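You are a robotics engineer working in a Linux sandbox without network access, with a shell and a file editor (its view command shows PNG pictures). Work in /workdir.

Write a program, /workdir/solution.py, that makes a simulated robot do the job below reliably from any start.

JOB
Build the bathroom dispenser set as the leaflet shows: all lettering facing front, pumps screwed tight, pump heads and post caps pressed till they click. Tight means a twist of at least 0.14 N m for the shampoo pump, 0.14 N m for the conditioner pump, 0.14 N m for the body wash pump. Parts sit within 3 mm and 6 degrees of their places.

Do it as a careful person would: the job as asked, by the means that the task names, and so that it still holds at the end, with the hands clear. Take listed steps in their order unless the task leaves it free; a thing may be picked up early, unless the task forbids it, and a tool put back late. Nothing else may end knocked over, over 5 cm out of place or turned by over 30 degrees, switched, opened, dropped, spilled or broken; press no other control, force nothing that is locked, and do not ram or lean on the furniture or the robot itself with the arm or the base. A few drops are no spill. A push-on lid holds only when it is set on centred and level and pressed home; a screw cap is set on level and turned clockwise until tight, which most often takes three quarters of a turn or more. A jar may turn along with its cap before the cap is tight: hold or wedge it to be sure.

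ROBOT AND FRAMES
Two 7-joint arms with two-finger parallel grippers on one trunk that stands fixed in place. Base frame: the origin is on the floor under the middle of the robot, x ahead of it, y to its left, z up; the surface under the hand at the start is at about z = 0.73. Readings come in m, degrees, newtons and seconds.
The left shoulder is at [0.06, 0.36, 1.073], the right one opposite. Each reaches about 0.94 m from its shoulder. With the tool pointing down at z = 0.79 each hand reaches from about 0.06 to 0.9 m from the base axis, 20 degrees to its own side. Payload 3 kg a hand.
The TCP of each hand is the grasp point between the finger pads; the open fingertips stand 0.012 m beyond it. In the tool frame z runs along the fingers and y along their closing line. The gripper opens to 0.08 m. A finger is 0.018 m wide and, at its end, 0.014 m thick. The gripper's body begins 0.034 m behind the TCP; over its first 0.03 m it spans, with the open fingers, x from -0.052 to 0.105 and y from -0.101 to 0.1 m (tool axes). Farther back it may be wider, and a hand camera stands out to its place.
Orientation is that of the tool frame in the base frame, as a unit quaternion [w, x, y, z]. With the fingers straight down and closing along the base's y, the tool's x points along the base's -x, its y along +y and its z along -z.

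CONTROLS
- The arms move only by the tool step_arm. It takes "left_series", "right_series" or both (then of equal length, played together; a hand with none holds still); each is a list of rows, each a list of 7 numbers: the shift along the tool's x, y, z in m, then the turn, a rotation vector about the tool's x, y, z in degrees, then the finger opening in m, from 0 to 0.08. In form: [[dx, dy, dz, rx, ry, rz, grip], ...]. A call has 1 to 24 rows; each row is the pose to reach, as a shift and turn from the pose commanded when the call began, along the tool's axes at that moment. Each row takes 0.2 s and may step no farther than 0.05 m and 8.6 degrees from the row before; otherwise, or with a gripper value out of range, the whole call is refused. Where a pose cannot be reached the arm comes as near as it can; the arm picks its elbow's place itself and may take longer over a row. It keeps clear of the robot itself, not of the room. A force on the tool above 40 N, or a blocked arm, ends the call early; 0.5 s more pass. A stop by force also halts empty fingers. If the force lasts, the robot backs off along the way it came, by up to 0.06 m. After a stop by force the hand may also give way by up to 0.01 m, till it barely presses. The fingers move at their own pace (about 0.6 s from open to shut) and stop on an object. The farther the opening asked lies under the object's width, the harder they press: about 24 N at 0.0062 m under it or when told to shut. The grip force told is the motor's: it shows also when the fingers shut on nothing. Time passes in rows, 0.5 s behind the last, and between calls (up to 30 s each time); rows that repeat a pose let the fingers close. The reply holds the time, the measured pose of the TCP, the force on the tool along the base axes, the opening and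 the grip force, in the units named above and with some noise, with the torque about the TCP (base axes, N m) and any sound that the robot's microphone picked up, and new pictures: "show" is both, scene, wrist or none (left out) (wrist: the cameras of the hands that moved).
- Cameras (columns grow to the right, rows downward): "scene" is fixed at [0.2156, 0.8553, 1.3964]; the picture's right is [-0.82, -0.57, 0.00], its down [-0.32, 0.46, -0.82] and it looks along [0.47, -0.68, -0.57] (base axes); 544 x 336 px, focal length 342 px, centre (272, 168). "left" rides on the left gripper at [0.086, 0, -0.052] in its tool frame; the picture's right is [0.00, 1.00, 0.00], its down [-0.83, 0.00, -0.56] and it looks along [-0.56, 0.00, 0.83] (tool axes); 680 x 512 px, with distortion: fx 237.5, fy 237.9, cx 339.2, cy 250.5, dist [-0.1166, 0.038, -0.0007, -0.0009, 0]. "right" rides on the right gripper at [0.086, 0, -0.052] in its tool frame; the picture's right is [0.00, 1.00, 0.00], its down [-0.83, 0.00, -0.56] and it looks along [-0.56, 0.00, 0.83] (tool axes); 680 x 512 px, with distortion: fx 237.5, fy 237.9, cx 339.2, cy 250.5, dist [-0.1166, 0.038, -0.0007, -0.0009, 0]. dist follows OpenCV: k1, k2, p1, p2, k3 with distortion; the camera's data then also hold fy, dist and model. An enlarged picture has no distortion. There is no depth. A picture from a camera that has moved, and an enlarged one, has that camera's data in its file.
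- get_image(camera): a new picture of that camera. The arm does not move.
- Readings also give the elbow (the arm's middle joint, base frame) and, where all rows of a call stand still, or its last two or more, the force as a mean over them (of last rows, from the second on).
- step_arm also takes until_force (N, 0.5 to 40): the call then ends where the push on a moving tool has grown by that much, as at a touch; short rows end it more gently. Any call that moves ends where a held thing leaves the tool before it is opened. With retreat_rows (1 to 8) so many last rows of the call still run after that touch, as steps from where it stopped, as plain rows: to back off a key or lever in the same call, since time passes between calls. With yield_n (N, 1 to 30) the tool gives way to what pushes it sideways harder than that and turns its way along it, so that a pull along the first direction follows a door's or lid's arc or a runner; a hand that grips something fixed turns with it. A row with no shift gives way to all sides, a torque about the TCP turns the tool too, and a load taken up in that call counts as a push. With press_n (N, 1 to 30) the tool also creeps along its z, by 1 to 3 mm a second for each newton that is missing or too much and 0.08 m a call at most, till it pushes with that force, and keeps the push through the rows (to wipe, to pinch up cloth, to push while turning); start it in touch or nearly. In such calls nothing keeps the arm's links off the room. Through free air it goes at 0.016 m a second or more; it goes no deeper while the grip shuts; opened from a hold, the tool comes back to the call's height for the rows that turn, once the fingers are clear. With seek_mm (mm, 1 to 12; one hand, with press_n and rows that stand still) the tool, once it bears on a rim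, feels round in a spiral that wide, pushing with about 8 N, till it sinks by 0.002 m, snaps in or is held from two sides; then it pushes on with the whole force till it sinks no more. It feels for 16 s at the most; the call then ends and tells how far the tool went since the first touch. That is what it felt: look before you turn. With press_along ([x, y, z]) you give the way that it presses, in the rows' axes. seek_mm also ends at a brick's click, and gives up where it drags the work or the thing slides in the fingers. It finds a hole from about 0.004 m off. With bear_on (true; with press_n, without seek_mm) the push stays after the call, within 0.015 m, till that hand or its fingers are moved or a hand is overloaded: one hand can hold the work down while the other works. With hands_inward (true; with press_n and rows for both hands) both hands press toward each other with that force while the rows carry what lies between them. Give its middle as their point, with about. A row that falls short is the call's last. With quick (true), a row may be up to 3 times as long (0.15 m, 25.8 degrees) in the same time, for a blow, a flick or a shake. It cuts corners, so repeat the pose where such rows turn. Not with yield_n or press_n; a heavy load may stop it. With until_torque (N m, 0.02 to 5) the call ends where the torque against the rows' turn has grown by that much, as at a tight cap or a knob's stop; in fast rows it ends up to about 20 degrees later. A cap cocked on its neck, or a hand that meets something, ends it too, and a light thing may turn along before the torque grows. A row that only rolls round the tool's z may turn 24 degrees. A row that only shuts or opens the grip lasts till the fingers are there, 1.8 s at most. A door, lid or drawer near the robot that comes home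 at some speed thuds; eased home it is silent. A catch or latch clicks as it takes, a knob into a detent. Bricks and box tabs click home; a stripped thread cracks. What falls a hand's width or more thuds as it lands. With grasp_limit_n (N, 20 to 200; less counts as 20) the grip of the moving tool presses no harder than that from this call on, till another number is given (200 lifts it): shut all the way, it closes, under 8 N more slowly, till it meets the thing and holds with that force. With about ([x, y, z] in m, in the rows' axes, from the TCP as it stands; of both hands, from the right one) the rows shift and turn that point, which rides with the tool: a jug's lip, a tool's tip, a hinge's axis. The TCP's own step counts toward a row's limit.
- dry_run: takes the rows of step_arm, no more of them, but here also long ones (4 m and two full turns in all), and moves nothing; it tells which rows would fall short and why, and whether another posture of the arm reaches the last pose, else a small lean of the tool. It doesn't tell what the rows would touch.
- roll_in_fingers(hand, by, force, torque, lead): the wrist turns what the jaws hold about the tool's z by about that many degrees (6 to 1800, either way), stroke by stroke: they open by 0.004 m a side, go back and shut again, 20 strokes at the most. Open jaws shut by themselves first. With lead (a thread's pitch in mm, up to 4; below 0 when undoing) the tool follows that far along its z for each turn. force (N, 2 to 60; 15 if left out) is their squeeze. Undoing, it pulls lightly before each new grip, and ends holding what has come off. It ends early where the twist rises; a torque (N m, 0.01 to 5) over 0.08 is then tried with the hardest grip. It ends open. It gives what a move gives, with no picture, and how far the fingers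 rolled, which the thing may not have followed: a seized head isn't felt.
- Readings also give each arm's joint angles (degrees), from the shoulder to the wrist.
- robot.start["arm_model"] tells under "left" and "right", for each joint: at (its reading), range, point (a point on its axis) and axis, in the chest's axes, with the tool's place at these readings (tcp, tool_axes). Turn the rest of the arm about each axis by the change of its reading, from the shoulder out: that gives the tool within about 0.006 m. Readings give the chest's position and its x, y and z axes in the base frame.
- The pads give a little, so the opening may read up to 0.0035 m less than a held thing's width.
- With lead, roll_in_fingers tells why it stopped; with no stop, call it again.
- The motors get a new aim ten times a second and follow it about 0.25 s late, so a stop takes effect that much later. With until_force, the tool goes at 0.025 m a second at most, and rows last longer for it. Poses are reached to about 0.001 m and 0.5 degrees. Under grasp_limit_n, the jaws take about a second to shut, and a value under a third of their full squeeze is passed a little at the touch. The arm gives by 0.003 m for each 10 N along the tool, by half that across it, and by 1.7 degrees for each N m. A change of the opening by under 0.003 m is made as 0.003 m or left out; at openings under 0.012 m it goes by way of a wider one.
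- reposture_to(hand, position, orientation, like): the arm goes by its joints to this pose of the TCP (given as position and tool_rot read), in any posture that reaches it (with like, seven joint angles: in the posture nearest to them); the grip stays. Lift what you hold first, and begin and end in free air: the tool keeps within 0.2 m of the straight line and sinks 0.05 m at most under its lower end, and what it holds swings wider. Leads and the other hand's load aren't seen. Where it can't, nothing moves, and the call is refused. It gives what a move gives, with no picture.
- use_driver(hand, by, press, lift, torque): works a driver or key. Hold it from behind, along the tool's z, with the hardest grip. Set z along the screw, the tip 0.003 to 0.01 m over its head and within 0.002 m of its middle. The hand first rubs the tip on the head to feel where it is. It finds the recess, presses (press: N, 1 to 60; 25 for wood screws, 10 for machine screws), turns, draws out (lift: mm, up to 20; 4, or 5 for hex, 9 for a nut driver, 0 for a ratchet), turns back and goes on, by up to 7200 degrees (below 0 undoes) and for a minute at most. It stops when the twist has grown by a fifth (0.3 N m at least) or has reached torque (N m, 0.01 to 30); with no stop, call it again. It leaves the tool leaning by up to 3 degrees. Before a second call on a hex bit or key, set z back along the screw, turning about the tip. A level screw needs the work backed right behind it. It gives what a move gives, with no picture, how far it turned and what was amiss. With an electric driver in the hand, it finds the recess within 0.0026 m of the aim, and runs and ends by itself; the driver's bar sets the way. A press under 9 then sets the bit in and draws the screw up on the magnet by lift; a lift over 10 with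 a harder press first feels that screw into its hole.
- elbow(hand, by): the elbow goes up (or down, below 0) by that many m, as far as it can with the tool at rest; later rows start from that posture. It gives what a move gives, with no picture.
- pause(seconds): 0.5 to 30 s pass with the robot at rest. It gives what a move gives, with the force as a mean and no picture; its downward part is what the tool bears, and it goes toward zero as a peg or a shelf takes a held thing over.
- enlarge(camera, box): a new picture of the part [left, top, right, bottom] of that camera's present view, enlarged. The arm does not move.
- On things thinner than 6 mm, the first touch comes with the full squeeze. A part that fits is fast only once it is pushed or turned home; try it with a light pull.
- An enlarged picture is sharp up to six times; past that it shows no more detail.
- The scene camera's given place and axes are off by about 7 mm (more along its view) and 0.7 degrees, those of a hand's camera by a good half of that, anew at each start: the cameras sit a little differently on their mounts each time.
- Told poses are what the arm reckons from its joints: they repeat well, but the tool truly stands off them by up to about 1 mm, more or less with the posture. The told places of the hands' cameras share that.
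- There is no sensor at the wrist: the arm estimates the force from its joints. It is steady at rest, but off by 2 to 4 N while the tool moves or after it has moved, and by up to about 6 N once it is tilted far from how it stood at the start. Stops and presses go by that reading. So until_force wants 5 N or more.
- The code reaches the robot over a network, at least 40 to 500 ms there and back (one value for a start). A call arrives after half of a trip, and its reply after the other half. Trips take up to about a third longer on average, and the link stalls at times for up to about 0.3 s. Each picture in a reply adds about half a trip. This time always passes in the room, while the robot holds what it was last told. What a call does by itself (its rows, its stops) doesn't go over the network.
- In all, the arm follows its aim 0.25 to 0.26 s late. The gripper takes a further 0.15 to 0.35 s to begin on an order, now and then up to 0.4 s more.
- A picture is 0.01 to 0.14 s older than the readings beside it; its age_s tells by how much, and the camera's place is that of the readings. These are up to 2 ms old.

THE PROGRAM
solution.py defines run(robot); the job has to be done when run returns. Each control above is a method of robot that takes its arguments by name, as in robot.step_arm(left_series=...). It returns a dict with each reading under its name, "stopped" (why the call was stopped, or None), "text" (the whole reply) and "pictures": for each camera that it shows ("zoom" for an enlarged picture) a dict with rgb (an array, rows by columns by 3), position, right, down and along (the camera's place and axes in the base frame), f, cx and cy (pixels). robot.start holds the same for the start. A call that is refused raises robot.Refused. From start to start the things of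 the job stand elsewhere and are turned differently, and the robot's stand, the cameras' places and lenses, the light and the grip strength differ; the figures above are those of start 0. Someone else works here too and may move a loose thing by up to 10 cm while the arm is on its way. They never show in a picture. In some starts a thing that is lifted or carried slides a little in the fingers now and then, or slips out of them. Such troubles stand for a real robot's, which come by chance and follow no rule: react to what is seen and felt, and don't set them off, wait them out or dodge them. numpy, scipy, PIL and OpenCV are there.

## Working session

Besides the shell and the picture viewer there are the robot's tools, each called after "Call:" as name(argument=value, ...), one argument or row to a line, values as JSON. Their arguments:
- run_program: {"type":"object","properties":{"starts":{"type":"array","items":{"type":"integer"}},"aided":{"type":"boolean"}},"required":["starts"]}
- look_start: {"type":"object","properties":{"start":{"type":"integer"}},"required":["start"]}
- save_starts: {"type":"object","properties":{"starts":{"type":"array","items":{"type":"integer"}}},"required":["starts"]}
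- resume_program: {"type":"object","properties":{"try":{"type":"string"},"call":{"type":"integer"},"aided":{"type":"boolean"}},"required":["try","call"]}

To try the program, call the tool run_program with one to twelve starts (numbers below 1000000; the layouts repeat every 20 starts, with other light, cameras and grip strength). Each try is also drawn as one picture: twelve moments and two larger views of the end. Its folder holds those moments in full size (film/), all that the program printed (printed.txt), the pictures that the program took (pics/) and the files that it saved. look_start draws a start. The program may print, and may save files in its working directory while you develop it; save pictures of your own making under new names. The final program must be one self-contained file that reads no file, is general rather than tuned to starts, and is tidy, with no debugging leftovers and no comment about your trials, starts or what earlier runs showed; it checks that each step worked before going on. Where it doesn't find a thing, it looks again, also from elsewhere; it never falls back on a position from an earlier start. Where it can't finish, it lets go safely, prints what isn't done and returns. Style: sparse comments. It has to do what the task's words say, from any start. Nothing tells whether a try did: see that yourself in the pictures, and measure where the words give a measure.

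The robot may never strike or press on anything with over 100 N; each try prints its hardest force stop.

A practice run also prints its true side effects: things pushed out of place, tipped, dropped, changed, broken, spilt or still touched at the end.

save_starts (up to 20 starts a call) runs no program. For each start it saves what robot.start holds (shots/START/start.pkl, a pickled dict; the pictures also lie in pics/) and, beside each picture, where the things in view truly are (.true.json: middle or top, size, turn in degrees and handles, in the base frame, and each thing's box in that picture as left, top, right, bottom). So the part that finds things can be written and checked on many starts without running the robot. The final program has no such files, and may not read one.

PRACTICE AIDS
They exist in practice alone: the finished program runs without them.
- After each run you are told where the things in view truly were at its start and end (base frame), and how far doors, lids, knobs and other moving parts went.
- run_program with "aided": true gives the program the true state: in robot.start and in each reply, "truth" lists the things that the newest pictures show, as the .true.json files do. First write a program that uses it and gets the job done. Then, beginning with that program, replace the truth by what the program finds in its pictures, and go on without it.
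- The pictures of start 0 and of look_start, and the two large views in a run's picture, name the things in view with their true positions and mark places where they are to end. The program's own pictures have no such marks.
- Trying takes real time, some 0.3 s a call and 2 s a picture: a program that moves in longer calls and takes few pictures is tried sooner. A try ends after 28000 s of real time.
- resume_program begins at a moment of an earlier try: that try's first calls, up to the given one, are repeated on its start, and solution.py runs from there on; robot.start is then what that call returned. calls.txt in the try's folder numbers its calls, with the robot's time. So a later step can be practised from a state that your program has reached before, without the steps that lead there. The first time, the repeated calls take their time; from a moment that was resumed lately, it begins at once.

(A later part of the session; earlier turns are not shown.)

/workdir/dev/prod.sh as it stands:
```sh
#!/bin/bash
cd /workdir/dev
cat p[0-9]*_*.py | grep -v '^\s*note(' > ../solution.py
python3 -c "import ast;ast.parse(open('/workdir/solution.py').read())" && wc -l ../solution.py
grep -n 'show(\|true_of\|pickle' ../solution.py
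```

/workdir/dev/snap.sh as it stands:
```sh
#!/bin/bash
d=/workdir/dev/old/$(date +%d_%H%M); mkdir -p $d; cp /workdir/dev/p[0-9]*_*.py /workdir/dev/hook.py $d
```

Call:
run_program(
  starts=[7],
  aided=true,
)

```text
start 7: the program ran to its end; ended at 333 s after 111 calls; force stops 0; side effects: none; picture: runs/056_start7/film.png
truly, at the start (base frame, m): dispenser stand middle [0.642, -0.106, 0.794], turned -178.0 degrees; shampoo bottle middle [0.594, 0.454, 0.791], turned 170.0 degrees; shampoo name plate middle [0.538, 0.18, 0.748], turned -87.0 degrees; conditioner bottle middle [0.678, 0.476, 0.791], turned -135.0 degrees; conditioner name plate middle [0.543, 0.098, 0.748], turned -87.0 degrees; body wash bottle middle [0.776, 0.113, 0.791], turned 68.0 degrees; body wash name plate middle [0.534, 0.262, 0.748], turned -87.0 degrees; lock bar middle [0.637, 0.168, 0.746], turned -72.0 degrees; shampoo pump middle [0.72, -0.24, 0.806], turned -58.0 degrees; shampoo pump head middle [0.518, -0.375, 0.74], turned -131.0 degrees; conditioner pump middle [0.751, -0.289, 0.806], turned -58.0 degrees; conditioner pump head middle [0.54, -0.223, 0.74], turned -123.0 degrees; body wash pump middle [0.781, -0.338, 0.806], turned -58.0 degrees; body wash pump head middle [0.505, -0.299, 0.74], turned -114.0 degrees; post cap middle [0.628, -0.226, 0.739], turned -56.0 degrees; post cap middle [0.559, -0.304, 0.739], turned -93.0 degrees
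truly, at the end (base frame, m): dispenser stand middle [0.642, -0.106, 0.794], turned -178.0 degrees; shampoo bottle middle [0.594, 0.454, 0.791], turned 170.0 degrees; shampoo name plate middle [0.538, 0.18, 0.748], turned -87.0 degrees; conditioner bottle middle [0.678, 0.476, 0.791], turned -135.0 degrees; conditioner name plate middle [0.543, 0.098, 0.748], turned -87.0 degrees; body wash bottle middle [0.776, 0.113, 0.791], turned 68.0 degrees; body wash name plate middle [0.532, 0.377, 0.732], turned -94.0 degrees; lock bar middle [0.637, 0.168, 0.746], turned -72.0 degrees; shampoo pump middle [0.72, -0.24, 0.806], turned -58.0 degrees; shampoo pump head middle [0.518, -0.375, 0.74], turned -131.0 degrees; conditioner pump middle [0.751, -0.289, 0.806], turned -58.0 degrees; conditioner pump head middle [0.54, -0.223, 0.74], turned -123.0 degrees; body wash pump middle [0.781, -0.338, 0.806], turned -58.0 degrees; body wash pump head middle [0.505, -0.299, 0.74], turned -114.0 degrees; post cap middle [0.628, -0.226, 0.739], turned -56.0 degrees; post cap middle [0.559, -0.304, 0.739], turned -93.0 degrees
#55 MOVED on table True
#55 MOVED to (548.9 351.1 768.9 y2.7 t167.8) 0.009012466760792988 1.2479898447954596
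#87 MOVED DRAGGED (561.7 346.7 732.5 y-94.6 t90.0) by [-46.  39.   0.] -> (517.9 384.9 732.5 y-94.3 t90.0)  | err -0.0 -0.1 0.5 y-0.3 truetilt 90
#111 MOVED DRAGGED (517.9 384.9 732.5 y-94.3 t90.0) by [ 28. -10.  -0.] -> (545.5 375.3 732.5 y-94.5 t90.0)  | err -0.4 -0.6 0.5 y-0.5 truetilt 90
```

```bash
cd /workdir/dev; ./snap.sh; ./prod.sh; awk 'length>120' ../solution.py; diff safe_052.py ../solution.py; cp ../solution.py safe_057.py
```

```text
2363 ../solution.py
1257a1258,1260
>     def lies_flat(self, part):
>         return apply(part.pose, part.shape.corners())[:, 2].max() < self.level + 6 * MM
> 
1830a1834,1861
>     def dragging(self, part):
>         """How to drag a flat part that is hemmed in to more room: the arm, its touch and the shift; or None."""
>         def room(shift):
>             T = frame(shift) @ part.pose
>             return self.gaps(part.shape.balls, T, solids[1:], 0.1).min() * self.on_table(middle + shift, 0.03)
> 
>         def touch(yaw, pitch):
>             T = mm(*middle[:2] / MM, self.level / MM + 5, yaw, pitch) @ DOWN @ mm(9 * np.sign(pitch), 0, -12)
>             return Grasp(abs(pitch) / 40, inv(part.pose) @ T, 0.0)
> 
>         def bother(arm, grasp, shift):
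>             return grasp.dislike + self.awkwardness(arm, part, frame(shift) @ part.pose, grasp, 0, 0, solids)
> 
>         solids, middle = self.solids(part), apply(part.pose, part.shape.bounds[0])
>         cost, least = self.choose(part, part.pose, part.pose, solids, 2.5).cost, min(room(ZERO), 2 * MM) - MM
>         if cost <= 2.5:
>             return None
>         shifts = [length * rot(EZ * a) @ EX for length in (0.03, 0.06, 0.1) for a in np.radians(range(0, 360, 20))]
>         shifts = [s for s in shifts if all(room(k * s) > least for k in np.linspace(0.1, 1, 10)) and room(s) > 0.01]
>         touches = [touch(yaw, pitch) for yaw in range(0, 360, 15) for pitch in (0, 20, -20, 35, -35)]
>         ways = sorted(itertools.product(self.arms, touches), key=lambda way: bother(*way, ZERO))[:12]
>         for shift in sorted(shifts, key=lambda s: np.linalg.norm(s) / 4 - room(s))[:16]:
>             T = frame(shift) @ part.pose
>             way = next((way for way in ways if all(bother(*way, k * shift) < 3.5 for k in (1, 0, 0.6, 0.3))), None)
>             if way and self.choose(part, T, T, solids, 1).cost + 0.7 < cost:
>                 return *way, shift
>         return None
> 
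1896,1897c1927
<         flat = apply(part.pose, part.shape.corners())[:, 2].max() < self.level + 6 * MM
<         tool = part.pose @ grasp.pose
---
>         flat, tool = self.lies_flat(part), part.pose @ grasp.pose
1969a2000,2015
>     def drag(self, part, arm, touch, shift):
>         """Sets the shut fingertips lightly on the part, draws it along and looks where it has got to."""
>         arm.grip(0)
>         self.travel(arm, arm.hover(part.pose @ touch.pose), then=part.pose @ touch.pose)
>         tool = part.pose @ touch.pose
>         if arm.feel(tool @ frame(-0.025 * EZ), raised(tool, 2 * MM)):
>             raise Trouble(f'the fingers met something on the way to the {part.name}')
>         for down in (1, 3, 5, 7):
>             if self.bears(arm, raised(tool, -down * MM), [raised(tool, (1.5 - down) * MM)]):
>                 arm.feel(frame(shift) @ arm.aim, force=15)
>                 break
>         part.pose = frame((arm.pose - tool)[:3, 3] * (1, 1, 0)) @ part.pose
>         arm.go(raised(arm.pose, 0.01), arm.hover(arm.pose))
>         arm.grip(0.08)
>         self.seek(part)
> 
2173a2220,2222
>         way = self.dragging(part) if self.lies_flat(part) else None
>         if way:
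>             self.drag(part, *way)
```

Call:
run_program(
  starts=[208,209,210,211,212,213,214,215],
  aided=false,
)

```text
start 208: the program ran to its end; ended at 1213 s after 542 calls; force stops 0; side effects: none; picture: runs/057_start208/film.png
truly, at the start (base frame, m): dispenser stand middle [0.683, -0.03, 0.794], turned -171.0 degrees; shampoo bottle middle [0.694, 0.149, 0.791], turned 13.0 degrees; shampoo name plate middle [0.495, 0.21, 0.748], turned -95.0 degrees; conditioner bottle middle [0.806, 0.26, 0.791], turned 114.0 degrees; conditioner name plate middle [0.489, 0.128, 0.748], turned -95.0 degrees; body wash bottle middle [0.776, 0.159, 0.791], turned 43.0 degrees; body wash name plate middle [0.502, 0.291, 0.748], turned -95.0 degrees; lock bar middle [0.579, 0.198, 0.746], turned -89.0 degrees; shampoo pump middle [0.742, -0.215, 0.806], turned -80.0 degrees; shampoo pump head middle [0.661, -0.45, 0.74], turned -68.0 degrees; conditioner pump middle [0.752, -0.272, 0.806], turned -80.0 degrees; conditioner pump head middle [0.645, -0.237, 0.74], turned -95.0 degrees; body wash pump middle [0.763, -0.329, 0.806], turned -80.0 degrees; body wash pump head middle [0.547, -0.246, 0.74], turned -86.0 degrees; post cap middle [0.673, -0.195, 0.739], turned -116.0 degrees; post cap middle [0.635, -0.396, 0.739], turned -79.0 degrees
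truly, at the end (base frame, m): dispenser stand middle [0.601, -0.02, 0.794], turned -150.0 degrees; shampoo bottle middle [0.662, -0.003, 0.803], turned -150.0 degrees; shampoo name plate middle [0.634, 0.045, 0.756], turned -150.0 degrees; conditioner bottle middle [0.609, -0.034, 0.803], turned -149.0 degrees; conditioner name plate middle [0.579, 0.015, 0.756], turned -150.0 degrees; body wash bottle middle [0.555, -0.065, 0.803], turned -150.0 degrees; body wash name plate middle [0.527, -0.015, 0.756], turned -150.0 degrees; lock bar middle [0.609, -0.034, 0.843], turned -150.0 degrees; shampoo pump middle [0.662, -0.003, 0.828], turned -47.0 degrees; shampoo pump head middle [0.656, 0.008, 0.888], turned -151.0 degrees; conditioner pump middle [0.609, -0.034, 0.827], turned -69.0 degrees; conditioner pump head middle [0.602, -0.023, 0.889], turned -149.0 degrees; body wash pump middle [0.555, -0.065, 0.828], turned -47.0 degrees; body wash pump head middle [0.549, -0.054, 0.888], turned -151.0 degrees; post cap middle [0.516, -0.087, 0.857], turned -132.0 degrees; post cap middle [0.7, 0.018, 0.857], turned -75.0 degrees
Done: the set is built.

start 209: the program ran to its end; ended at 1435 s after 571 calls; force stops 0; side effects: none; picture: runs/057_start209/film.png
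truly, at the start (base frame, m): dispenser stand middle [0.496, 0.065, 0.794], turned -116.0 degrees; shampoo bottle middle [0.744, 0.248, 0.791], turned 21.0 degrees; shampoo name plate middle [0.405, 0.328, 0.748], turned -85.0 degrees; conditioner bottle middle [0.604, 0.265, 0.791], turned 5.0 degrees; conditioner name plate middle [0.411, 0.246, 0.748], turned -85.0 degrees; body wash bottle middle [0.663, 0.494, 0.791], turned 56.0 degrees; body wash name plate middle [0.398, 0.41, 0.748], turned -85.0 degrees; lock bar middle [0.521, 0.36, 0.746], turned -82.0 degrees; shampoo pump middle [0.571, -0.188, 0.806], turned -86.0 degrees; shampoo pump head middle [0.503, -0.327, 0.74], turned -4.0 degrees; conditioner pump middle [0.575, -0.246, 0.806], turned -86.0 degrees; conditioner pump head middle [0.417, -0.164, 0.74], turned 12.0 degrees; body wash pump middle [0.579, -0.304, 0.806], turned -86.0 degrees; body wash pump head middle [0.425, -0.102, 0.74], turned -81.0 degrees; post cap middle [0.474, -0.168, 0.739], turned 32.0 degrees; post cap middle [0.386, -0.254, 0.739], turned -109.0 degrees
truly, at the end (base frame, m): dispenser stand middle [0.496, 0.065, 0.794], turned -116.0 degrees; shampoo bottle middle [0.538, 0.114, 0.803], turned -115.0 degrees; shampoo name plate middle [0.486, 0.138, 0.756], turned -115.0 degrees; conditioner bottle middle [0.511, 0.058, 0.803], turned -114.0 degrees; conditioner name plate middle [0.46, 0.083, 0.756], turned -116.0 degrees; body wash bottle middle [0.484, 0.003, 0.803], turned -114.0 degrees; body wash name plate middle [0.432, 0.027, 0.756], turned -116.0 degrees; lock bar middle [0.512, 0.058, 0.843], turned -116.0 degrees; shampoo pump middle [0.538, 0.114, 0.827], turned -54.0 degrees; shampoo pump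 head middle [0.527, 0.12, 0.889], turned -117.0 degrees; conditioner pump middle [0.511, 0.058, 0.827], turned -74.0 degrees; conditioner pump head middle [0.5, 0.064, 0.889], turned -116.0 degrees; body wash pump middle [0.484, 0.003, 0.828], turned -51.0 degrees; body wash pump head middle [0.473, 0.008, 0.888], turned -116.0 degrees; post cap middle [0.465, -0.037, 0.857], turned 52.0 degrees; post cap middle [0.557, 0.154, 0.857], turned -122.0 degrees
Done: the set is built.

start 210: the program ran to its end; ended at 1617 s after 683 calls; force stops 0; side effects: none; picture: runs/057_start210/film.png
truly, at the start (base frame, m): dispenser stand middle [0.694, -0.049, 0.794], turned 49.0 degrees; shampoo bottle middle [0.728, 0.135, 0.791], turned 118.0 degrees; shampoo name plate middle [0.499, 0.288, 0.748], turned -94.0 degrees; conditioner bottle middle [0.809, 0.246, 0.791], turned 71.0 degrees; conditioner name plate middle [0.493, 0.206, 0.748], turned -94.0 degrees; body wash bottle middle [0.854, 0.354, 0.791], turned -53.0 degrees; body wash name plate middle [0.504, 0.37, 0.748], turned -94.0 degrees; lock bar middle [0.596, 0.279, 0.746], turned -98.0 degrees; shampoo pump middle [0.731, -0.302, 0.806], turned -98.0 degrees; shampoo pump head middle [0.593, -0.422, 0.74], turned -55.0 degrees; conditioner pump middle [0.723, -0.359, 0.806], turned -98.0 degrees; conditioner pump head middle [0.491, -0.234, 0.74], turned -88.0 degrees; body wash pump middle [0.715, -0.416, 0.806], turned -98.0 degrees; body wash pump head middle [0.512, -0.365, 0.74], turned -93.0 degrees; post cap middle [0.57, -0.28, 0.739], turned 82.0 degrees; post cap middle [0.627, -0.241, 0.739], turned -136.0 degrees
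truly, at the end (base frame, m): dispenser stand middle [0.54, -0.02, 0.794], turned -90.0 degrees; shampoo bottle middle [0.556, 0.043, 0.803], turned -89.0 degrees; shampoo name plate middle [0.499, 0.042, 0.756], turned -90.0 degrees; conditioner bottle middle [0.556, -0.02, 0.803], turned -89.0 degrees; conditioner name plate middle [0.499, -0.02, 0.756], turned -90.0 degrees; body wash bottle middle [0.557, -0.081, 0.803], turned -90.0 degrees; body wash name plate middle [0.5, -0.082, 0.756], turned -90.0 degrees; lock bar middle [0.556, -0.02, 0.843], turned 90.0 degrees; shampoo pump middle [0.556, 0.043, 0.827], turned -69.0 degrees; shampoo pump head middle [0.544, 0.043, 0.889], turned -91.0 degrees; conditioner pump middle [0.556, -0.02, 0.828], turned -106.0 degrees; conditioner pump head middle [0.544, -0.019, 0.889], turned -91.0 degrees; body wash pump middle [0.557, -0.081, 0.828], turned -66.0 degrees; body wash pump head middle [0.545, -0.081, 0.889], turned -90.0 degrees; post cap middle [0.556, 0.086, 0.857], turned 86.0 degrees; post cap middle [0.556, -0.126, 0.857], turned -153.0 degrees
Trouble: the conditioner name plate was not gripped.
Trouble: the conditioner name plate slipped out of the fingers.
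Done: the set is built.

start 211: the program ran to its end; ended at 1324 s after 562 calls; force stops 0; side effects: none; picture: runs/057_start211/film.png
truly, at the start (base frame, m): dispenser stand middle [0.693, 0.021, 0.794], turned -57.0 degrees; shampoo bottle middle [0.835, 0.381, 0.791], turned 103.0 degrees; shampoo name plate middle [0.579, 0.345, 0.748], turned -97.0 degrees; conditioner bottle middle [0.756, 0.253, 0.791], turned -80.0 degrees; conditioner name plate middle [0.569, 0.264, 0.748], turned -97.0 degrees; body wash bottle middle [0.672, 0.48, 0.791], turned 46.0 degrees; body wash name plate middle [0.589, 0.427, 0.748], turned -97.0 degrees; lock bar middle [0.663, 0.29, 0.746], turned -90.0 degrees; shampoo pump middle [0.741, -0.169, 0.806], turned -90.0 degrees; shampoo pump head middle [0.644, -0.363, 0.74], turned -166.0 degrees; conditioner pump middle [0.741, -0.227, 0.806], turned -90.0 degrees; conditioner pump head middle [0.659, -0.182, 0.74], turned -54.0 degrees; body wash pump middle [0.741, -0.285, 0.806], turned -90.0 degrees; body wash pump head middle [0.601, -0.26, 0.74], turned -179.0 degrees; post cap middle [0.585, -0.175, 0.739], turned -68.0 degrees; post cap middle [0.679, -0.309, 0.739], turned -63.0 degrees
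truly, at the end (base frame, m): dispenser stand middle [0.56, 0.001, 0.794], turned -90.0 degrees; shampoo bottle middle [0.577, 0.063, 0.803], turned -89.0 degrees; shampoo name plate middle [0.519, 0.063, 0.756], turned -90.0 degrees; conditioner bottle middle [0.577, 0.001, 0.803], turned -89.0 degrees; conditioner name plate middle [0.519, 0.0, 0.756], turned -90.0 degrees; body wash bottle middle [0.577, -0.061, 0.803], turned -89.0 degrees; body wash name plate middle [0.519, -0.061, 0.756], turned -90.0 degrees; lock bar middle [0.577, 0.001, 0.843], turned -90.0 degrees; shampoo pump middle [0.577, 0.063, 0.828], turned -48.0 degrees; shampoo pump head middle [0.564, 0.063, 0.889], turned -90.0 degrees; conditioner pump middle [0.577, 0.001, 0.828], turned -66.0 degrees; conditioner pump head middle [0.565, 0.001, 0.889], turned -91.0 degrees; body wash pump middle [0.577, -0.061, 0.828], turned -47.0 degrees; body wash pump head middle [0.565, -0.061, 0.889], turned -90.0 degrees; post cap middle [0.577, -0.105, 0.857], turned 152.0 degrees; post cap middle [0.576, 0.107, 0.857], turned -55.0 degrees
Trouble: the left arm fell short by 8 mm and 1 degrees.
Trouble: the left arm fell short by 273 mm and 4 degrees.
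Done: the set is built.

start 212: the program ran to its end; ended at 1295 s after 518 calls; force stops 0; side effects: none; picture: runs/057_start212/film.png
truly, at the start (base frame, m): dispenser stand middle [0.585, 0.122, 0.794], turned -127.0 degrees; shampoo bottle middle [0.789, 0.415, 0.791], turned 56.0 degrees; shampoo name plate middle [0.494, 0.398, 0.748], turned -84.0 degrees; conditioner bottle middle [0.775, 0.242, 0.791], turned 2.0 degrees; conditioner name plate middle [0.502, 0.316, 0.748], turned -84.0 degrees; body wash bottle middle [0.777, 0.117, 0.791], turned -14.0 degrees; body wash name plate middle [0.486, 0.479, 0.748], turned -84.0 degrees; lock bar middle [0.636, 0.435, 0.746], turned -61.0 degrees; shampoo pump middle [0.697, -0.13, 0.806], turned -60.0 degrees; shampoo pump head middle [0.546, -0.273, 0.74], turned -123.0 degrees; conditioner pump middle [0.726, -0.18, 0.806], turned -60.0 degrees; conditioner pump head middle [0.56, -0.09, 0.74], turned -9.0 degrees; body wash pump middle [0.755, -0.23, 0.806], turned -60.0 degrees; body wash pump head middle [0.525, -0.205, 0.74], turned -82.0 degrees; post cap middle [0.529, -0.147, 0.739], turned -61.0 degrees; post cap middle [0.614, -0.085, 0.739], turned 72.0 degrees
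truly, at the end (base frame, m): dispenser stand middle [0.585, 0.122, 0.794], turned -127.0 degrees; shampoo bottle middle [0.636, 0.162, 0.803], turned -126.0 degrees; shampoo name plate middle [0.59, 0.196, 0.756], turned -127.0 degrees; conditioner bottle middle [0.598, 0.113, 0.803], turned -126.0 degrees; conditioner name plate middle [0.553, 0.147, 0.756], turned -127.0 degrees; body wash bottle middle [0.561, 0.063, 0.803], turned -126.0 degrees; body wash name plate middle [0.515, 0.097, 0.756], turned -127.0 degrees; lock bar middle [0.598, 0.113, 0.843], turned 53.0 degrees; shampoo pump middle [0.636, 0.162, 0.828], turned 176.0 degrees; shampoo pump head middle [0.626, 0.169, 0.889], turned -126.0 degrees; conditioner pump middle [0.598, 0.113, 0.828], turned -64.0 degrees; conditioner pump head middle [0.588, 0.12, 0.889], turned -127.0 degrees; body wash pump middle [0.561, 0.063, 0.827], turned -25.0 degrees; body wash pump head middle [0.551, 0.071, 0.889], turned -127.0 degrees; post cap middle [0.534, 0.028, 0.857], turned -66.0 degrees; post cap middle [0.662, 0.197, 0.857], turned 81.0 degrees
Done: the set is built.

start 213: the program ran to its end; ended at 1455 s after 606 calls; force stops 0; side effects: none; picture: runs/057_start213/film.png
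truly, at the start (base frame, m): dispenser stand middle [0.63, -0.088, 0.794], turned -3.0 degrees; shampoo bottle middle [0.755, 0.397, 0.791], turned 138.0 degrees; shampoo name plate middle [0.458, 0.29, 0.748], turned -91.0 degrees; conditioner bottle middle [0.561, 0.094, 0.791], turned 154.0 degrees; conditioner name plate middle [0.456, 0.208, 0.748], turned -91.0 degrees; body wash bottle middle [0.672, 0.234, 0.791], turned 176.0 degrees; body wash name plate middle [0.459, 0.372, 0.748], turned -91.0 degrees; lock bar middle [0.575, 0.306, 0.746], turned -105.0 degrees; shampoo pump middle [0.695, -0.219, 0.806], turned -99.0 degrees; shampoo pump head middle [0.488, -0.347, 0.74], turned -36.0 degrees; conditioner pump middle [0.685, -0.276, 0.806], turned -99.0 degrees; conditioner pump head middle [0.45, -0.181, 0.74], turned -66.0 degrees; body wash pump middle [0.676, -0.333, 0.806], turned -99.0 degrees; body wash pump head middle [0.488, -0.264, 0.74], turned -99.0 degrees; post cap middle [0.592, -0.187, 0.739], turned 11.0 degrees; post cap middle [0.598, -0.24, 0.739], turned -71.0 degrees
truly, at the end (base frame, m): dispenser stand middle [0.541, 0.0, 0.794], turned -90.0 degrees; shampoo bottle middle [0.557, 0.062, 0.803], turned -89.0 degrees; shampoo name plate middle [0.5, 0.061, 0.756], turned -90.0 degrees; conditioner bottle middle [0.557, 0.0, 0.803], turned -89.0 degrees; conditioner name plate middle [0.5, -0.001, 0.756], turned -90.0 degrees; body wash bottle middle [0.557, -0.062, 0.803], turned -88.0 degrees; body wash name plate middle [0.5, -0.063, 0.756], turned -90.0 degrees; lock bar middle [0.557, 0.0, 0.843], turned 90.0 degrees; shampoo pump middle [0.557, 0.062, 0.828], turned -126.0 degrees; shampoo pump head middle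 [0.545, 0.062, 0.888], turned -87.0 degrees; conditioner pump middle [0.557, 0.0, 0.827], turned -112.0 degrees; conditioner pump head middle [0.545, 0.0, 0.889], turned -90.0 degrees; body wash pump middle [0.557, -0.062, 0.827], turned -128.0 degrees; body wash pump head middle [0.545, -0.062, 0.889], turned -90.0 degrees; post cap middle [0.557, -0.106, 0.857], turned 44.0 degrees; post cap middle [0.557, 0.106, 0.857], turned -69.0 degrees
Trouble: the conditioner bottle slipped out of the fingers.
Done: the set is built.

start 214: the program ran to its end; ended at 1360 s after 550 calls; force stops 0; side effects: none; picture: runs/057_start214/film.png
truly, at the start (base frame, m): dispenser stand middle [0.676, 0.006, 0.794], turned 171.0 degrees; shampoo bottle middle [0.817, 0.156, 0.791], turned -176.0 degrees; shampoo name plate middle [0.563, 0.341, 0.748], turned -100.0 degrees; conditioner bottle middle [0.643, 0.507, 0.791], turned -25.0 degrees; conditioner name plate middle [0.548, 0.26, 0.748], turned -100.0 degrees; body wash bottle middle [0.794, 0.453, 0.791], turned 116.0 degrees; body wash name plate middle [0.577, 0.422, 0.748], turned -100.0 degrees; lock bar middle [0.702, 0.262, 0.746], turned -65.0 degrees; shampoo pump middle [0.807, -0.195, 0.806], turned -119.0 degrees; shampoo pump head middle [0.66, -0.346, 0.74], turned -119.0 degrees; conditioner pump middle [0.779, -0.246, 0.806], turned -119.0 degrees; conditioner pump head middle [0.651, -0.138, 0.74], turned -112.0 degrees; body wash pump middle [0.751, -0.297, 0.806], turned -119.0 degrees; body wash pump head middle [0.561, -0.24, 0.74], turned 78.0 degrees; post cap middle [0.575, -0.142, 0.739], turned 96.0 degrees; post cap middle [0.628, -0.27, 0.739], turned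 -104.0 degrees
truly, at the end (base frame, m): dispenser stand middle [0.56, 0.041, 0.794], turned -90.0 degrees; shampoo bottle middle [0.577, 0.104, 0.803], turned -90.0 degrees; shampoo name plate middle [0.519, 0.104, 0.756], turned -90.0 degrees; conditioner bottle middle [0.576, 0.042, 0.803], turned -90.0 degrees; conditioner name plate middle [0.519, 0.042, 0.756], turned -90.0 degrees; body wash bottle middle [0.576, -0.02, 0.803], turned -90.0 degrees; body wash name plate middle [0.518, -0.021, 0.756], turned -90.0 degrees; lock bar middle [0.576, 0.041, 0.843], turned -90.0 degrees; shampoo pump middle [0.577, 0.104, 0.827], turned -151.0 degrees; shampoo pump head middle [0.565, 0.104, 0.889], turned -90.0 degrees; conditioner pump middle [0.576, 0.042, 0.828], turned -107.0 degrees; conditioner pump head middle [0.564, 0.042, 0.888], turned -91.0 degrees; body wash pump middle [0.576, -0.02, 0.827], turned -149.0 degrees; body wash pump head middle [0.564, -0.02, 0.889], turned -91.0 degrees; post cap middle [0.575, -0.065, 0.857], turned 37.0 degrees; post cap middle [0.576, 0.147, 0.857], turned -113.0 degrees
Done: the set is built.

start 215: the program ran to its end; ended at 1599 s after 666 calls; force stops 0; side effects: none; picture: runs/057_start215/film.png
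truly, at the start (base frame, m): dispenser stand middle [0.603, 0.075, 0.794], turned 97.0 degrees; shampoo bottle middle [0.742, 0.469, 0.791], turned 42.0 degrees; shampoo name plate middle [0.456, 0.357, 0.748], turned -92.0 degrees; conditioner bottle middle [0.462, 0.567, 0.791], turned -109.0 degrees; conditioner name plate middle [0.453, 0.275, 0.748], turned -92.0 degrees; body wash bottle middle [0.485, 0.029, 0.791], turned 108.0 degrees; body wash name plate middle [0.458, 0.439, 0.748], turned -92.0 degrees; lock bar middle [0.584, 0.367, 0.746], turned -63.0 degrees; shampoo pump middle [0.731, -0.151, 0.806], turned -114.0 degrees; shampoo pump head middle [0.507, -0.244, 0.74], turned -109.0 degrees; conditioner pump middle [0.707, -0.204, 0.806], turned -114.0 degrees; conditioner pump head middle [0.448, -0.095, 0.74], turned -80.0 degrees; body wash pump middle [0.683, -0.257, 0.806], turned -114.0 degrees; body wash pump head middle [0.466, -0.181, 0.74], turned -87.0 degrees; post cap middle [0.583, -0.123, 0.739], turned -167.0 degrees; post cap middle [0.537, -0.13, 0.739], turned 0.0 degrees
truly, at the end (base frame, m): dispenser stand middle [0.562, 0.06, 0.794], turned -110.0 degrees; shampoo bottle middle [0.598, 0.113, 0.803], turned -109.0 degrees; shampoo name plate middle [0.545, 0.132, 0.756], turned -110.0 degrees; conditioner bottle middle [0.577, 0.055, 0.803], turned -109.0 degrees; conditioner name plate middle [0.523, 0.073, 0.756], turned -110.0 degrees; body wash bottle middle [0.556, -0.004, 0.803], turned -109.0 degrees; body wash name plate middle [0.502, 0.015, 0.756], turned -110.0 degrees; lock bar middle [0.578, 0.054, 0.843], turned -110.0 degrees; shampoo pump middle [0.598, 0.113, 0.827], turned -90.0 degrees; shampoo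 pump head middle [0.587, 0.117, 0.889], turned -110.0 degrees; conditioner pump middle [0.577, 0.055, 0.828], turned -106.0 degrees; conditioner pump head middle [0.566, 0.059, 0.889], turned -110.0 degrees; body wash pump middle [0.556, -0.004, 0.828], turned -147.0 degrees; body wash pump head middle [0.544, 0.0, 0.889], turned -111.0 degrees; post cap middle [0.541, -0.045, 0.857], turned -163.0 degrees; post cap middle [0.613, 0.154, 0.857], turned 23.0 degrees
Trouble: the conditioner name plate slipped out of the fingers.
Done: the set is built.
```

```bash
cd /workdir && cmp solution.py dev/safe_057.py && echo same; wc -l solution.py; ls runs | tail -12
```

```text
same
2363 solution.py
053_start5
054_start7
055_start7
056_start7
057_start208
057_start209
057_start210
057_start211
057_start212
057_start213
057_start214
057_start215
```

View /workdir/runs/057_start210/film.png

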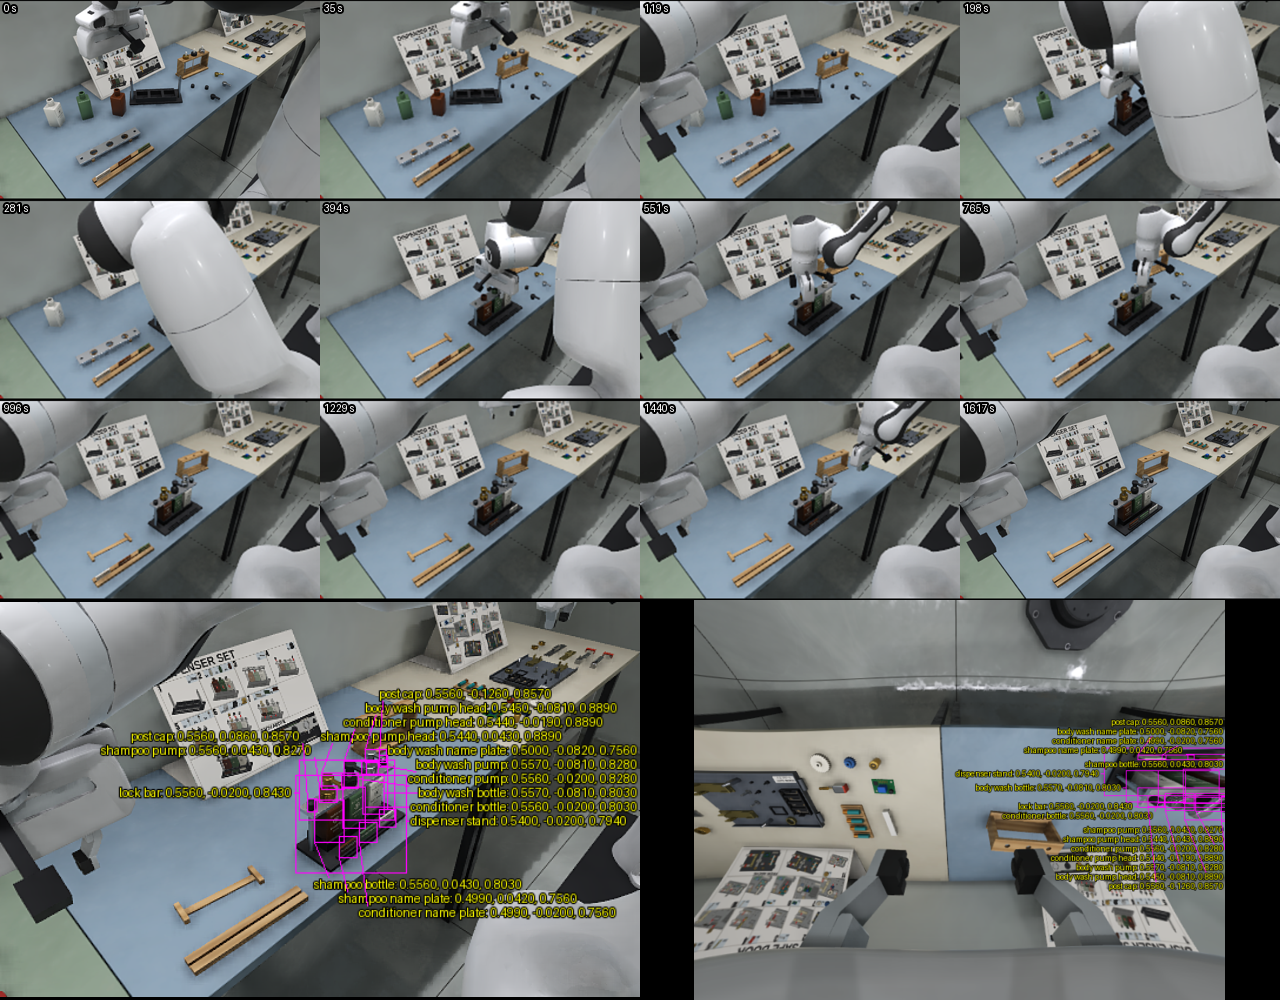

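Call:
run_program(
  starts=[216,217,218,219],
)

```text
start 216: the program ran to its end; ended at 1511 s after 630 calls; force stops 0; side effects: none; picture: runs/058_start216/film.png
truly, at the start (base frame, m): dispenser stand middle [0.522, -0.154, 0.794], turned -17.0 degrees; shampoo bottle middle [0.615, 0.361, 0.791], turned 66.0 degrees; shampoo name plate middle [0.402, 0.215, 0.748], turned -73.0 degrees; conditioner bottle middle [0.599, 0.249, 0.791], turned 19.0 degrees; conditioner name plate middle [0.425, 0.136, 0.748], turned -73.0 degrees; body wash bottle middle [0.396, -0.023, 0.791], turned 105.0 degrees; body wash name plate middle [0.378, 0.293, 0.748], turned -73.0 degrees; lock bar middle [0.542, 0.081, 0.746], turned -83.0 degrees; shampoo pump middle [0.561, -0.318, 0.806], turned -79.0 degrees; shampoo pump head middle [0.396, -0.479, 0.74], turned -97.0 degrees; conditioner pump middle [0.571, -0.375, 0.806], turned -79.0 degrees; conditioner pump head middle [0.363, -0.304, 0.74], turned -114.0 degrees; body wash pump middle [0.582, -0.432, 0.806], turned -79.0 degrees; body wash pump head middle [0.396, -0.421, 0.74], turned -64.0 degrees; post cap middle [0.483, -0.366, 0.739], turned -105.0 degrees; post cap middle [0.416, -0.338, 0.739], turned -87.0 degrees
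truly, at the end (base frame, m): dispenser stand middle [0.461, -0.1, 0.794], turned -70.0 degrees; shampoo bottle middle [0.455, -0.036, 0.803], turned -69.0 degrees; shampoo name plate middle [0.401, -0.056, 0.756], turned -70.0 degrees; conditioner bottle middle [0.476, -0.094, 0.803], turned -69.0 degrees; conditioner name plate middle [0.422, -0.114, 0.756], turned -70.0 degrees; body wash bottle middle [0.498, -0.153, 0.803], turned -69.0 degrees; body wash name plate middle [0.443, -0.173, 0.756], turned -70.0 degrees; lock bar middle [0.476, -0.095, 0.843], turned -70.0 degrees; shampoo pump middle [0.455, -0.036, 0.828], turned -48.0 degrees; shampoo pump head middle [0.444, -0.04, 0.888], turned -69.0 degrees; conditioner pump middle [0.476, -0.094, 0.828], turned -88.0 degrees; conditioner pump head middle [0.465, -0.099, 0.889], turned -69.0 degrees; body wash pump middle [0.498, -0.153, 0.828], turned -105.0 degrees; body wash pump head middle [0.486, -0.157, 0.889], turned -70.0 degrees; post cap middle [0.512, -0.194, 0.857], turned -119.0 degrees; post cap middle [0.44, 0.005, 0.857], turned -97.0 degrees
Trouble: the body wash bottle slipped out of the fingers.
Done: the set is built.

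start 217: the program ran to its end; ended at 1407 s after 577 calls; force stops 0; side effects: none; picture: runs/058_start217/film.png
truly, at the start (base frame, m): dispenser stand middle [0.57, 0.105, 0.794], turned 105.0 degrees; shampoo bottle middle [0.687, 0.283, 0.791], turned 55.0 degrees; shampoo name plate middle [0.447, 0.371, 0.748], turned -89.0 degrees; conditioner bottle middle [0.453, 0.547, 0.791], turned 146.0 degrees; conditioner name plate middle [0.448, 0.289, 0.748], turned -89.0 degrees; body wash bottle middle [0.676, 0.373, 0.791], turned -142.0 degrees; body wash name plate middle [0.445, 0.453, 0.748], turned -89.0 degrees; lock bar middle [0.545, 0.439, 0.746], turned -100.0 degrees; shampoo pump middle [0.617, -0.098, 0.806], turned -100.0 degrees; shampoo pump head middle [0.484, -0.293, 0.74], turned -146.0 degrees; conditioner pump middle [0.606, -0.155, 0.806], turned -100.0 degrees; conditioner pump head middle [0.405, -0.073, 0.74], turned 155.0 degrees; body wash pump middle [0.596, -0.212, 0.806], turned -100.0 degrees; body wash pump head middle [0.451, -0.22, 0.74], turned -116.0 degrees; post cap middle [0.419, -0.15, 0.739], turned -88.0 degrees; post cap middle [0.53, -0.196, 0.739], turned -71.0 degrees
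truly, at the end (base frame, m): dispenser stand middle [0.54, 0.08, 0.794], turned -110.0 degrees; shampoo bottle middle [0.577, 0.133, 0.803], turned -110.0 degrees; shampoo name plate middle [0.523, 0.152, 0.756], turned -111.0 degrees; conditioner bottle middle [0.556, 0.075, 0.803], turned -110.0 degrees; conditioner name plate middle [0.502, 0.094, 0.756], turned -110.0 degrees; body wash bottle middle [0.534, 0.016, 0.803], turned -109.0 degrees; body wash name plate middle [0.481, 0.035, 0.756], turned -110.0 degrees; lock bar middle [0.556, 0.075, 0.843], turned 70.0 degrees; shampoo pump middle [0.577, 0.133, 0.828], turned -126.0 degrees; shampoo pump head middle [0.566, 0.137, 0.889], turned -112.0 degrees; conditioner pump middle [0.556, 0.075, 0.827], turned -88.0 degrees; conditioner pump head middle [0.544, 0.079, 0.888], turned -109.0 degrees; body wash pump middle [0.534, 0.016, 0.828], turned -66.0 degrees; body wash pump head middle [0.523, 0.02, 0.889], turned -109.0 degrees; post cap middle [0.519, -0.025, 0.857], turned -75.0 degrees; post cap middle [0.591, 0.174, 0.857], turned -93.0 degrees
Done: the set is built.

start 218: the program ran to its end; ended at 1626 s after 658 calls; force stops 0; side effects: none; picture: runs/058_start218/film.png
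truly, at the start (base frame, m): dispenser stand middle [0.591, -0.01, 0.794], turned 19.0 degrees; shampoo bottle middle [0.848, 0.393, 0.791], turned 33.0 degrees; shampoo name plate middle [0.451, 0.342, 0.748], turned -86.0 degrees; conditioner bottle middle [0.632, 0.284, 0.791], turned 157.0 degrees; conditioner name plate middle [0.458, 0.261, 0.748], turned -86.0 degrees; body wash bottle middle [0.468, 0.144, 0.791], turned -105.0 degrees; body wash name plate middle [0.445, 0.424, 0.748], turned -86.0 degrees; lock bar middle [0.549, 0.244, 0.746], turned -98.0 degrees; shampoo pump middle [0.697, -0.169, 0.806], turned -97.0 degrees; shampoo pump head middle [0.56, -0.371, 0.74], turned -157.0 degrees; conditioner pump middle [0.69, -0.226, 0.806], turned -97.0 degrees; conditioner pump head middle [0.486, -0.183, 0.74], turned -94.0 degrees; body wash pump middle [0.683, -0.284, 0.806], turned -97.0 degrees; body wash pump head middle [0.492, -0.239, 0.74], turned -94.0 degrees; post cap middle [0.575, -0.22, 0.739], turned -10.0 degrees; post cap middle [0.448, -0.14, 0.739], turned -106.0 degrees
truly, at the end (base frame, m): dispenser stand middle [0.542, -0.04, 0.794], turned -70.0 degrees; shampoo bottle middle [0.536, 0.025, 0.803], turned -70.0 degrees; shampoo name plate middle [0.482, 0.005, 0.756], turned -70.0 degrees; conditioner bottle middle [0.557, -0.034, 0.803], turned -69.0 degrees; conditioner name plate middle [0.503, -0.053, 0.756], turned -70.0 degrees; body wash bottle middle [0.578, -0.092, 0.803], turned -69.0 degrees; body wash name plate middle [0.525, -0.111, 0.756], turned -70.0 degrees; lock bar middle [0.557, -0.034, 0.843], turned 110.0 degrees; shampoo pump middle [0.536, 0.025, 0.828], turned -127.0 degrees; shampoo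 pump head middle [0.524, 0.021, 0.889], turned -70.0 degrees; conditioner pump middle [0.557, -0.034, 0.827], turned -109.0 degrees; conditioner pump head middle [0.546, -0.038, 0.889], turned -71.0 degrees; body wash pump middle [0.578, -0.092, 0.828], turned -67.0 degrees; body wash pump head middle [0.567, -0.096, 0.889], turned -71.0 degrees; post cap middle [0.593, -0.134, 0.857], turned -21.0 degrees; post cap middle [0.52, 0.065, 0.857], turned -104.0 degrees
Trouble: the shampoo bottle slipped out of the fingers.
Trouble: something is in the way of the shampoo bottle.
Done: the set is built.

start 219: the program ran to its end; ended at 1278 s after 525 calls; force stops 0; side effects: none; picture: runs/058_start219/film.png
truly, at the start (base frame, m): dispenser stand middle [0.607, 0.03, 0.794], turned -83.0 degrees; shampoo bottle middle [0.682, 0.203, 0.791], turned 95.0 degrees; shampoo name plate middle [0.522, 0.322, 0.748], turned -101.0 degrees; conditioner bottle middle [0.762, 0.486, 0.791], turned 155.0 degrees; conditioner name plate middle [0.506, 0.242, 0.748], turned -101.0 degrees; body wash bottle middle [0.735, 0.02, 0.791], turned -139.0 degrees; body wash name plate middle [0.538, 0.403, 0.748], turned -101.0 degrees; lock bar middle [0.614, 0.376, 0.746], turned -82.0 degrees; shampoo pump middle [0.746, -0.178, 0.806], turned -101.0 degrees; shampoo pump head middle [0.618, -0.349, 0.74], turned -133.0 degrees; conditioner pump middle [0.735, -0.235, 0.806], turned -101.0 degrees; conditioner pump head middle [0.537, -0.175, 0.74], turned -98.0 degrees; body wash pump middle [0.725, -0.292, 0.806], turned -101.0 degrees; body wash pump head middle [0.494, -0.248, 0.74], turned -94.0 degrees; post cap middle [0.503, -0.089,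 0.739], turned -101.0 degrees; post cap middle [0.546, -0.127, 0.739], turned -123.0 degrees
truly, at the end (base frame, m): dispenser stand middle [0.607, 0.03, 0.794], turned -83.0 degrees; shampoo bottle middle [0.616, 0.094, 0.803], turned -83.0 degrees; shampoo name plate middle [0.558, 0.086, 0.756], turned -83.0 degrees; conditioner bottle middle [0.623, 0.032, 0.803], turned -83.0 degrees; conditioner name plate middle [0.566, 0.025, 0.756], turned -83.0 degrees; body wash bottle middle [0.631, -0.029, 0.803], turned -82.0 degrees; body wash name plate middle [0.574, -0.037, 0.756], turned -83.0 degrees; lock bar middle [0.623, 0.032, 0.843], turned -83.0 degrees; shampoo pump middle [0.616, 0.094, 0.827], turned -124.0 degrees; shampoo pump head middle [0.604, 0.093, 0.889], turned -83.0 degrees; conditioner pump middle [0.623, 0.032, 0.827], turned -85.0 degrees; conditioner pump head middle [0.611, 0.031, 0.889], turned -83.0 degrees; body wash pump middle [0.631, -0.029, 0.827], turned -122.0 degrees; body wash pump head middle [0.619, -0.031, 0.888], turned -82.0 degrees; post cap middle [0.636, -0.073, 0.857], turned -86.0 degrees; post cap middle [0.61, 0.137, 0.857], turned -101.0 degrees
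Done: the set is built.
```

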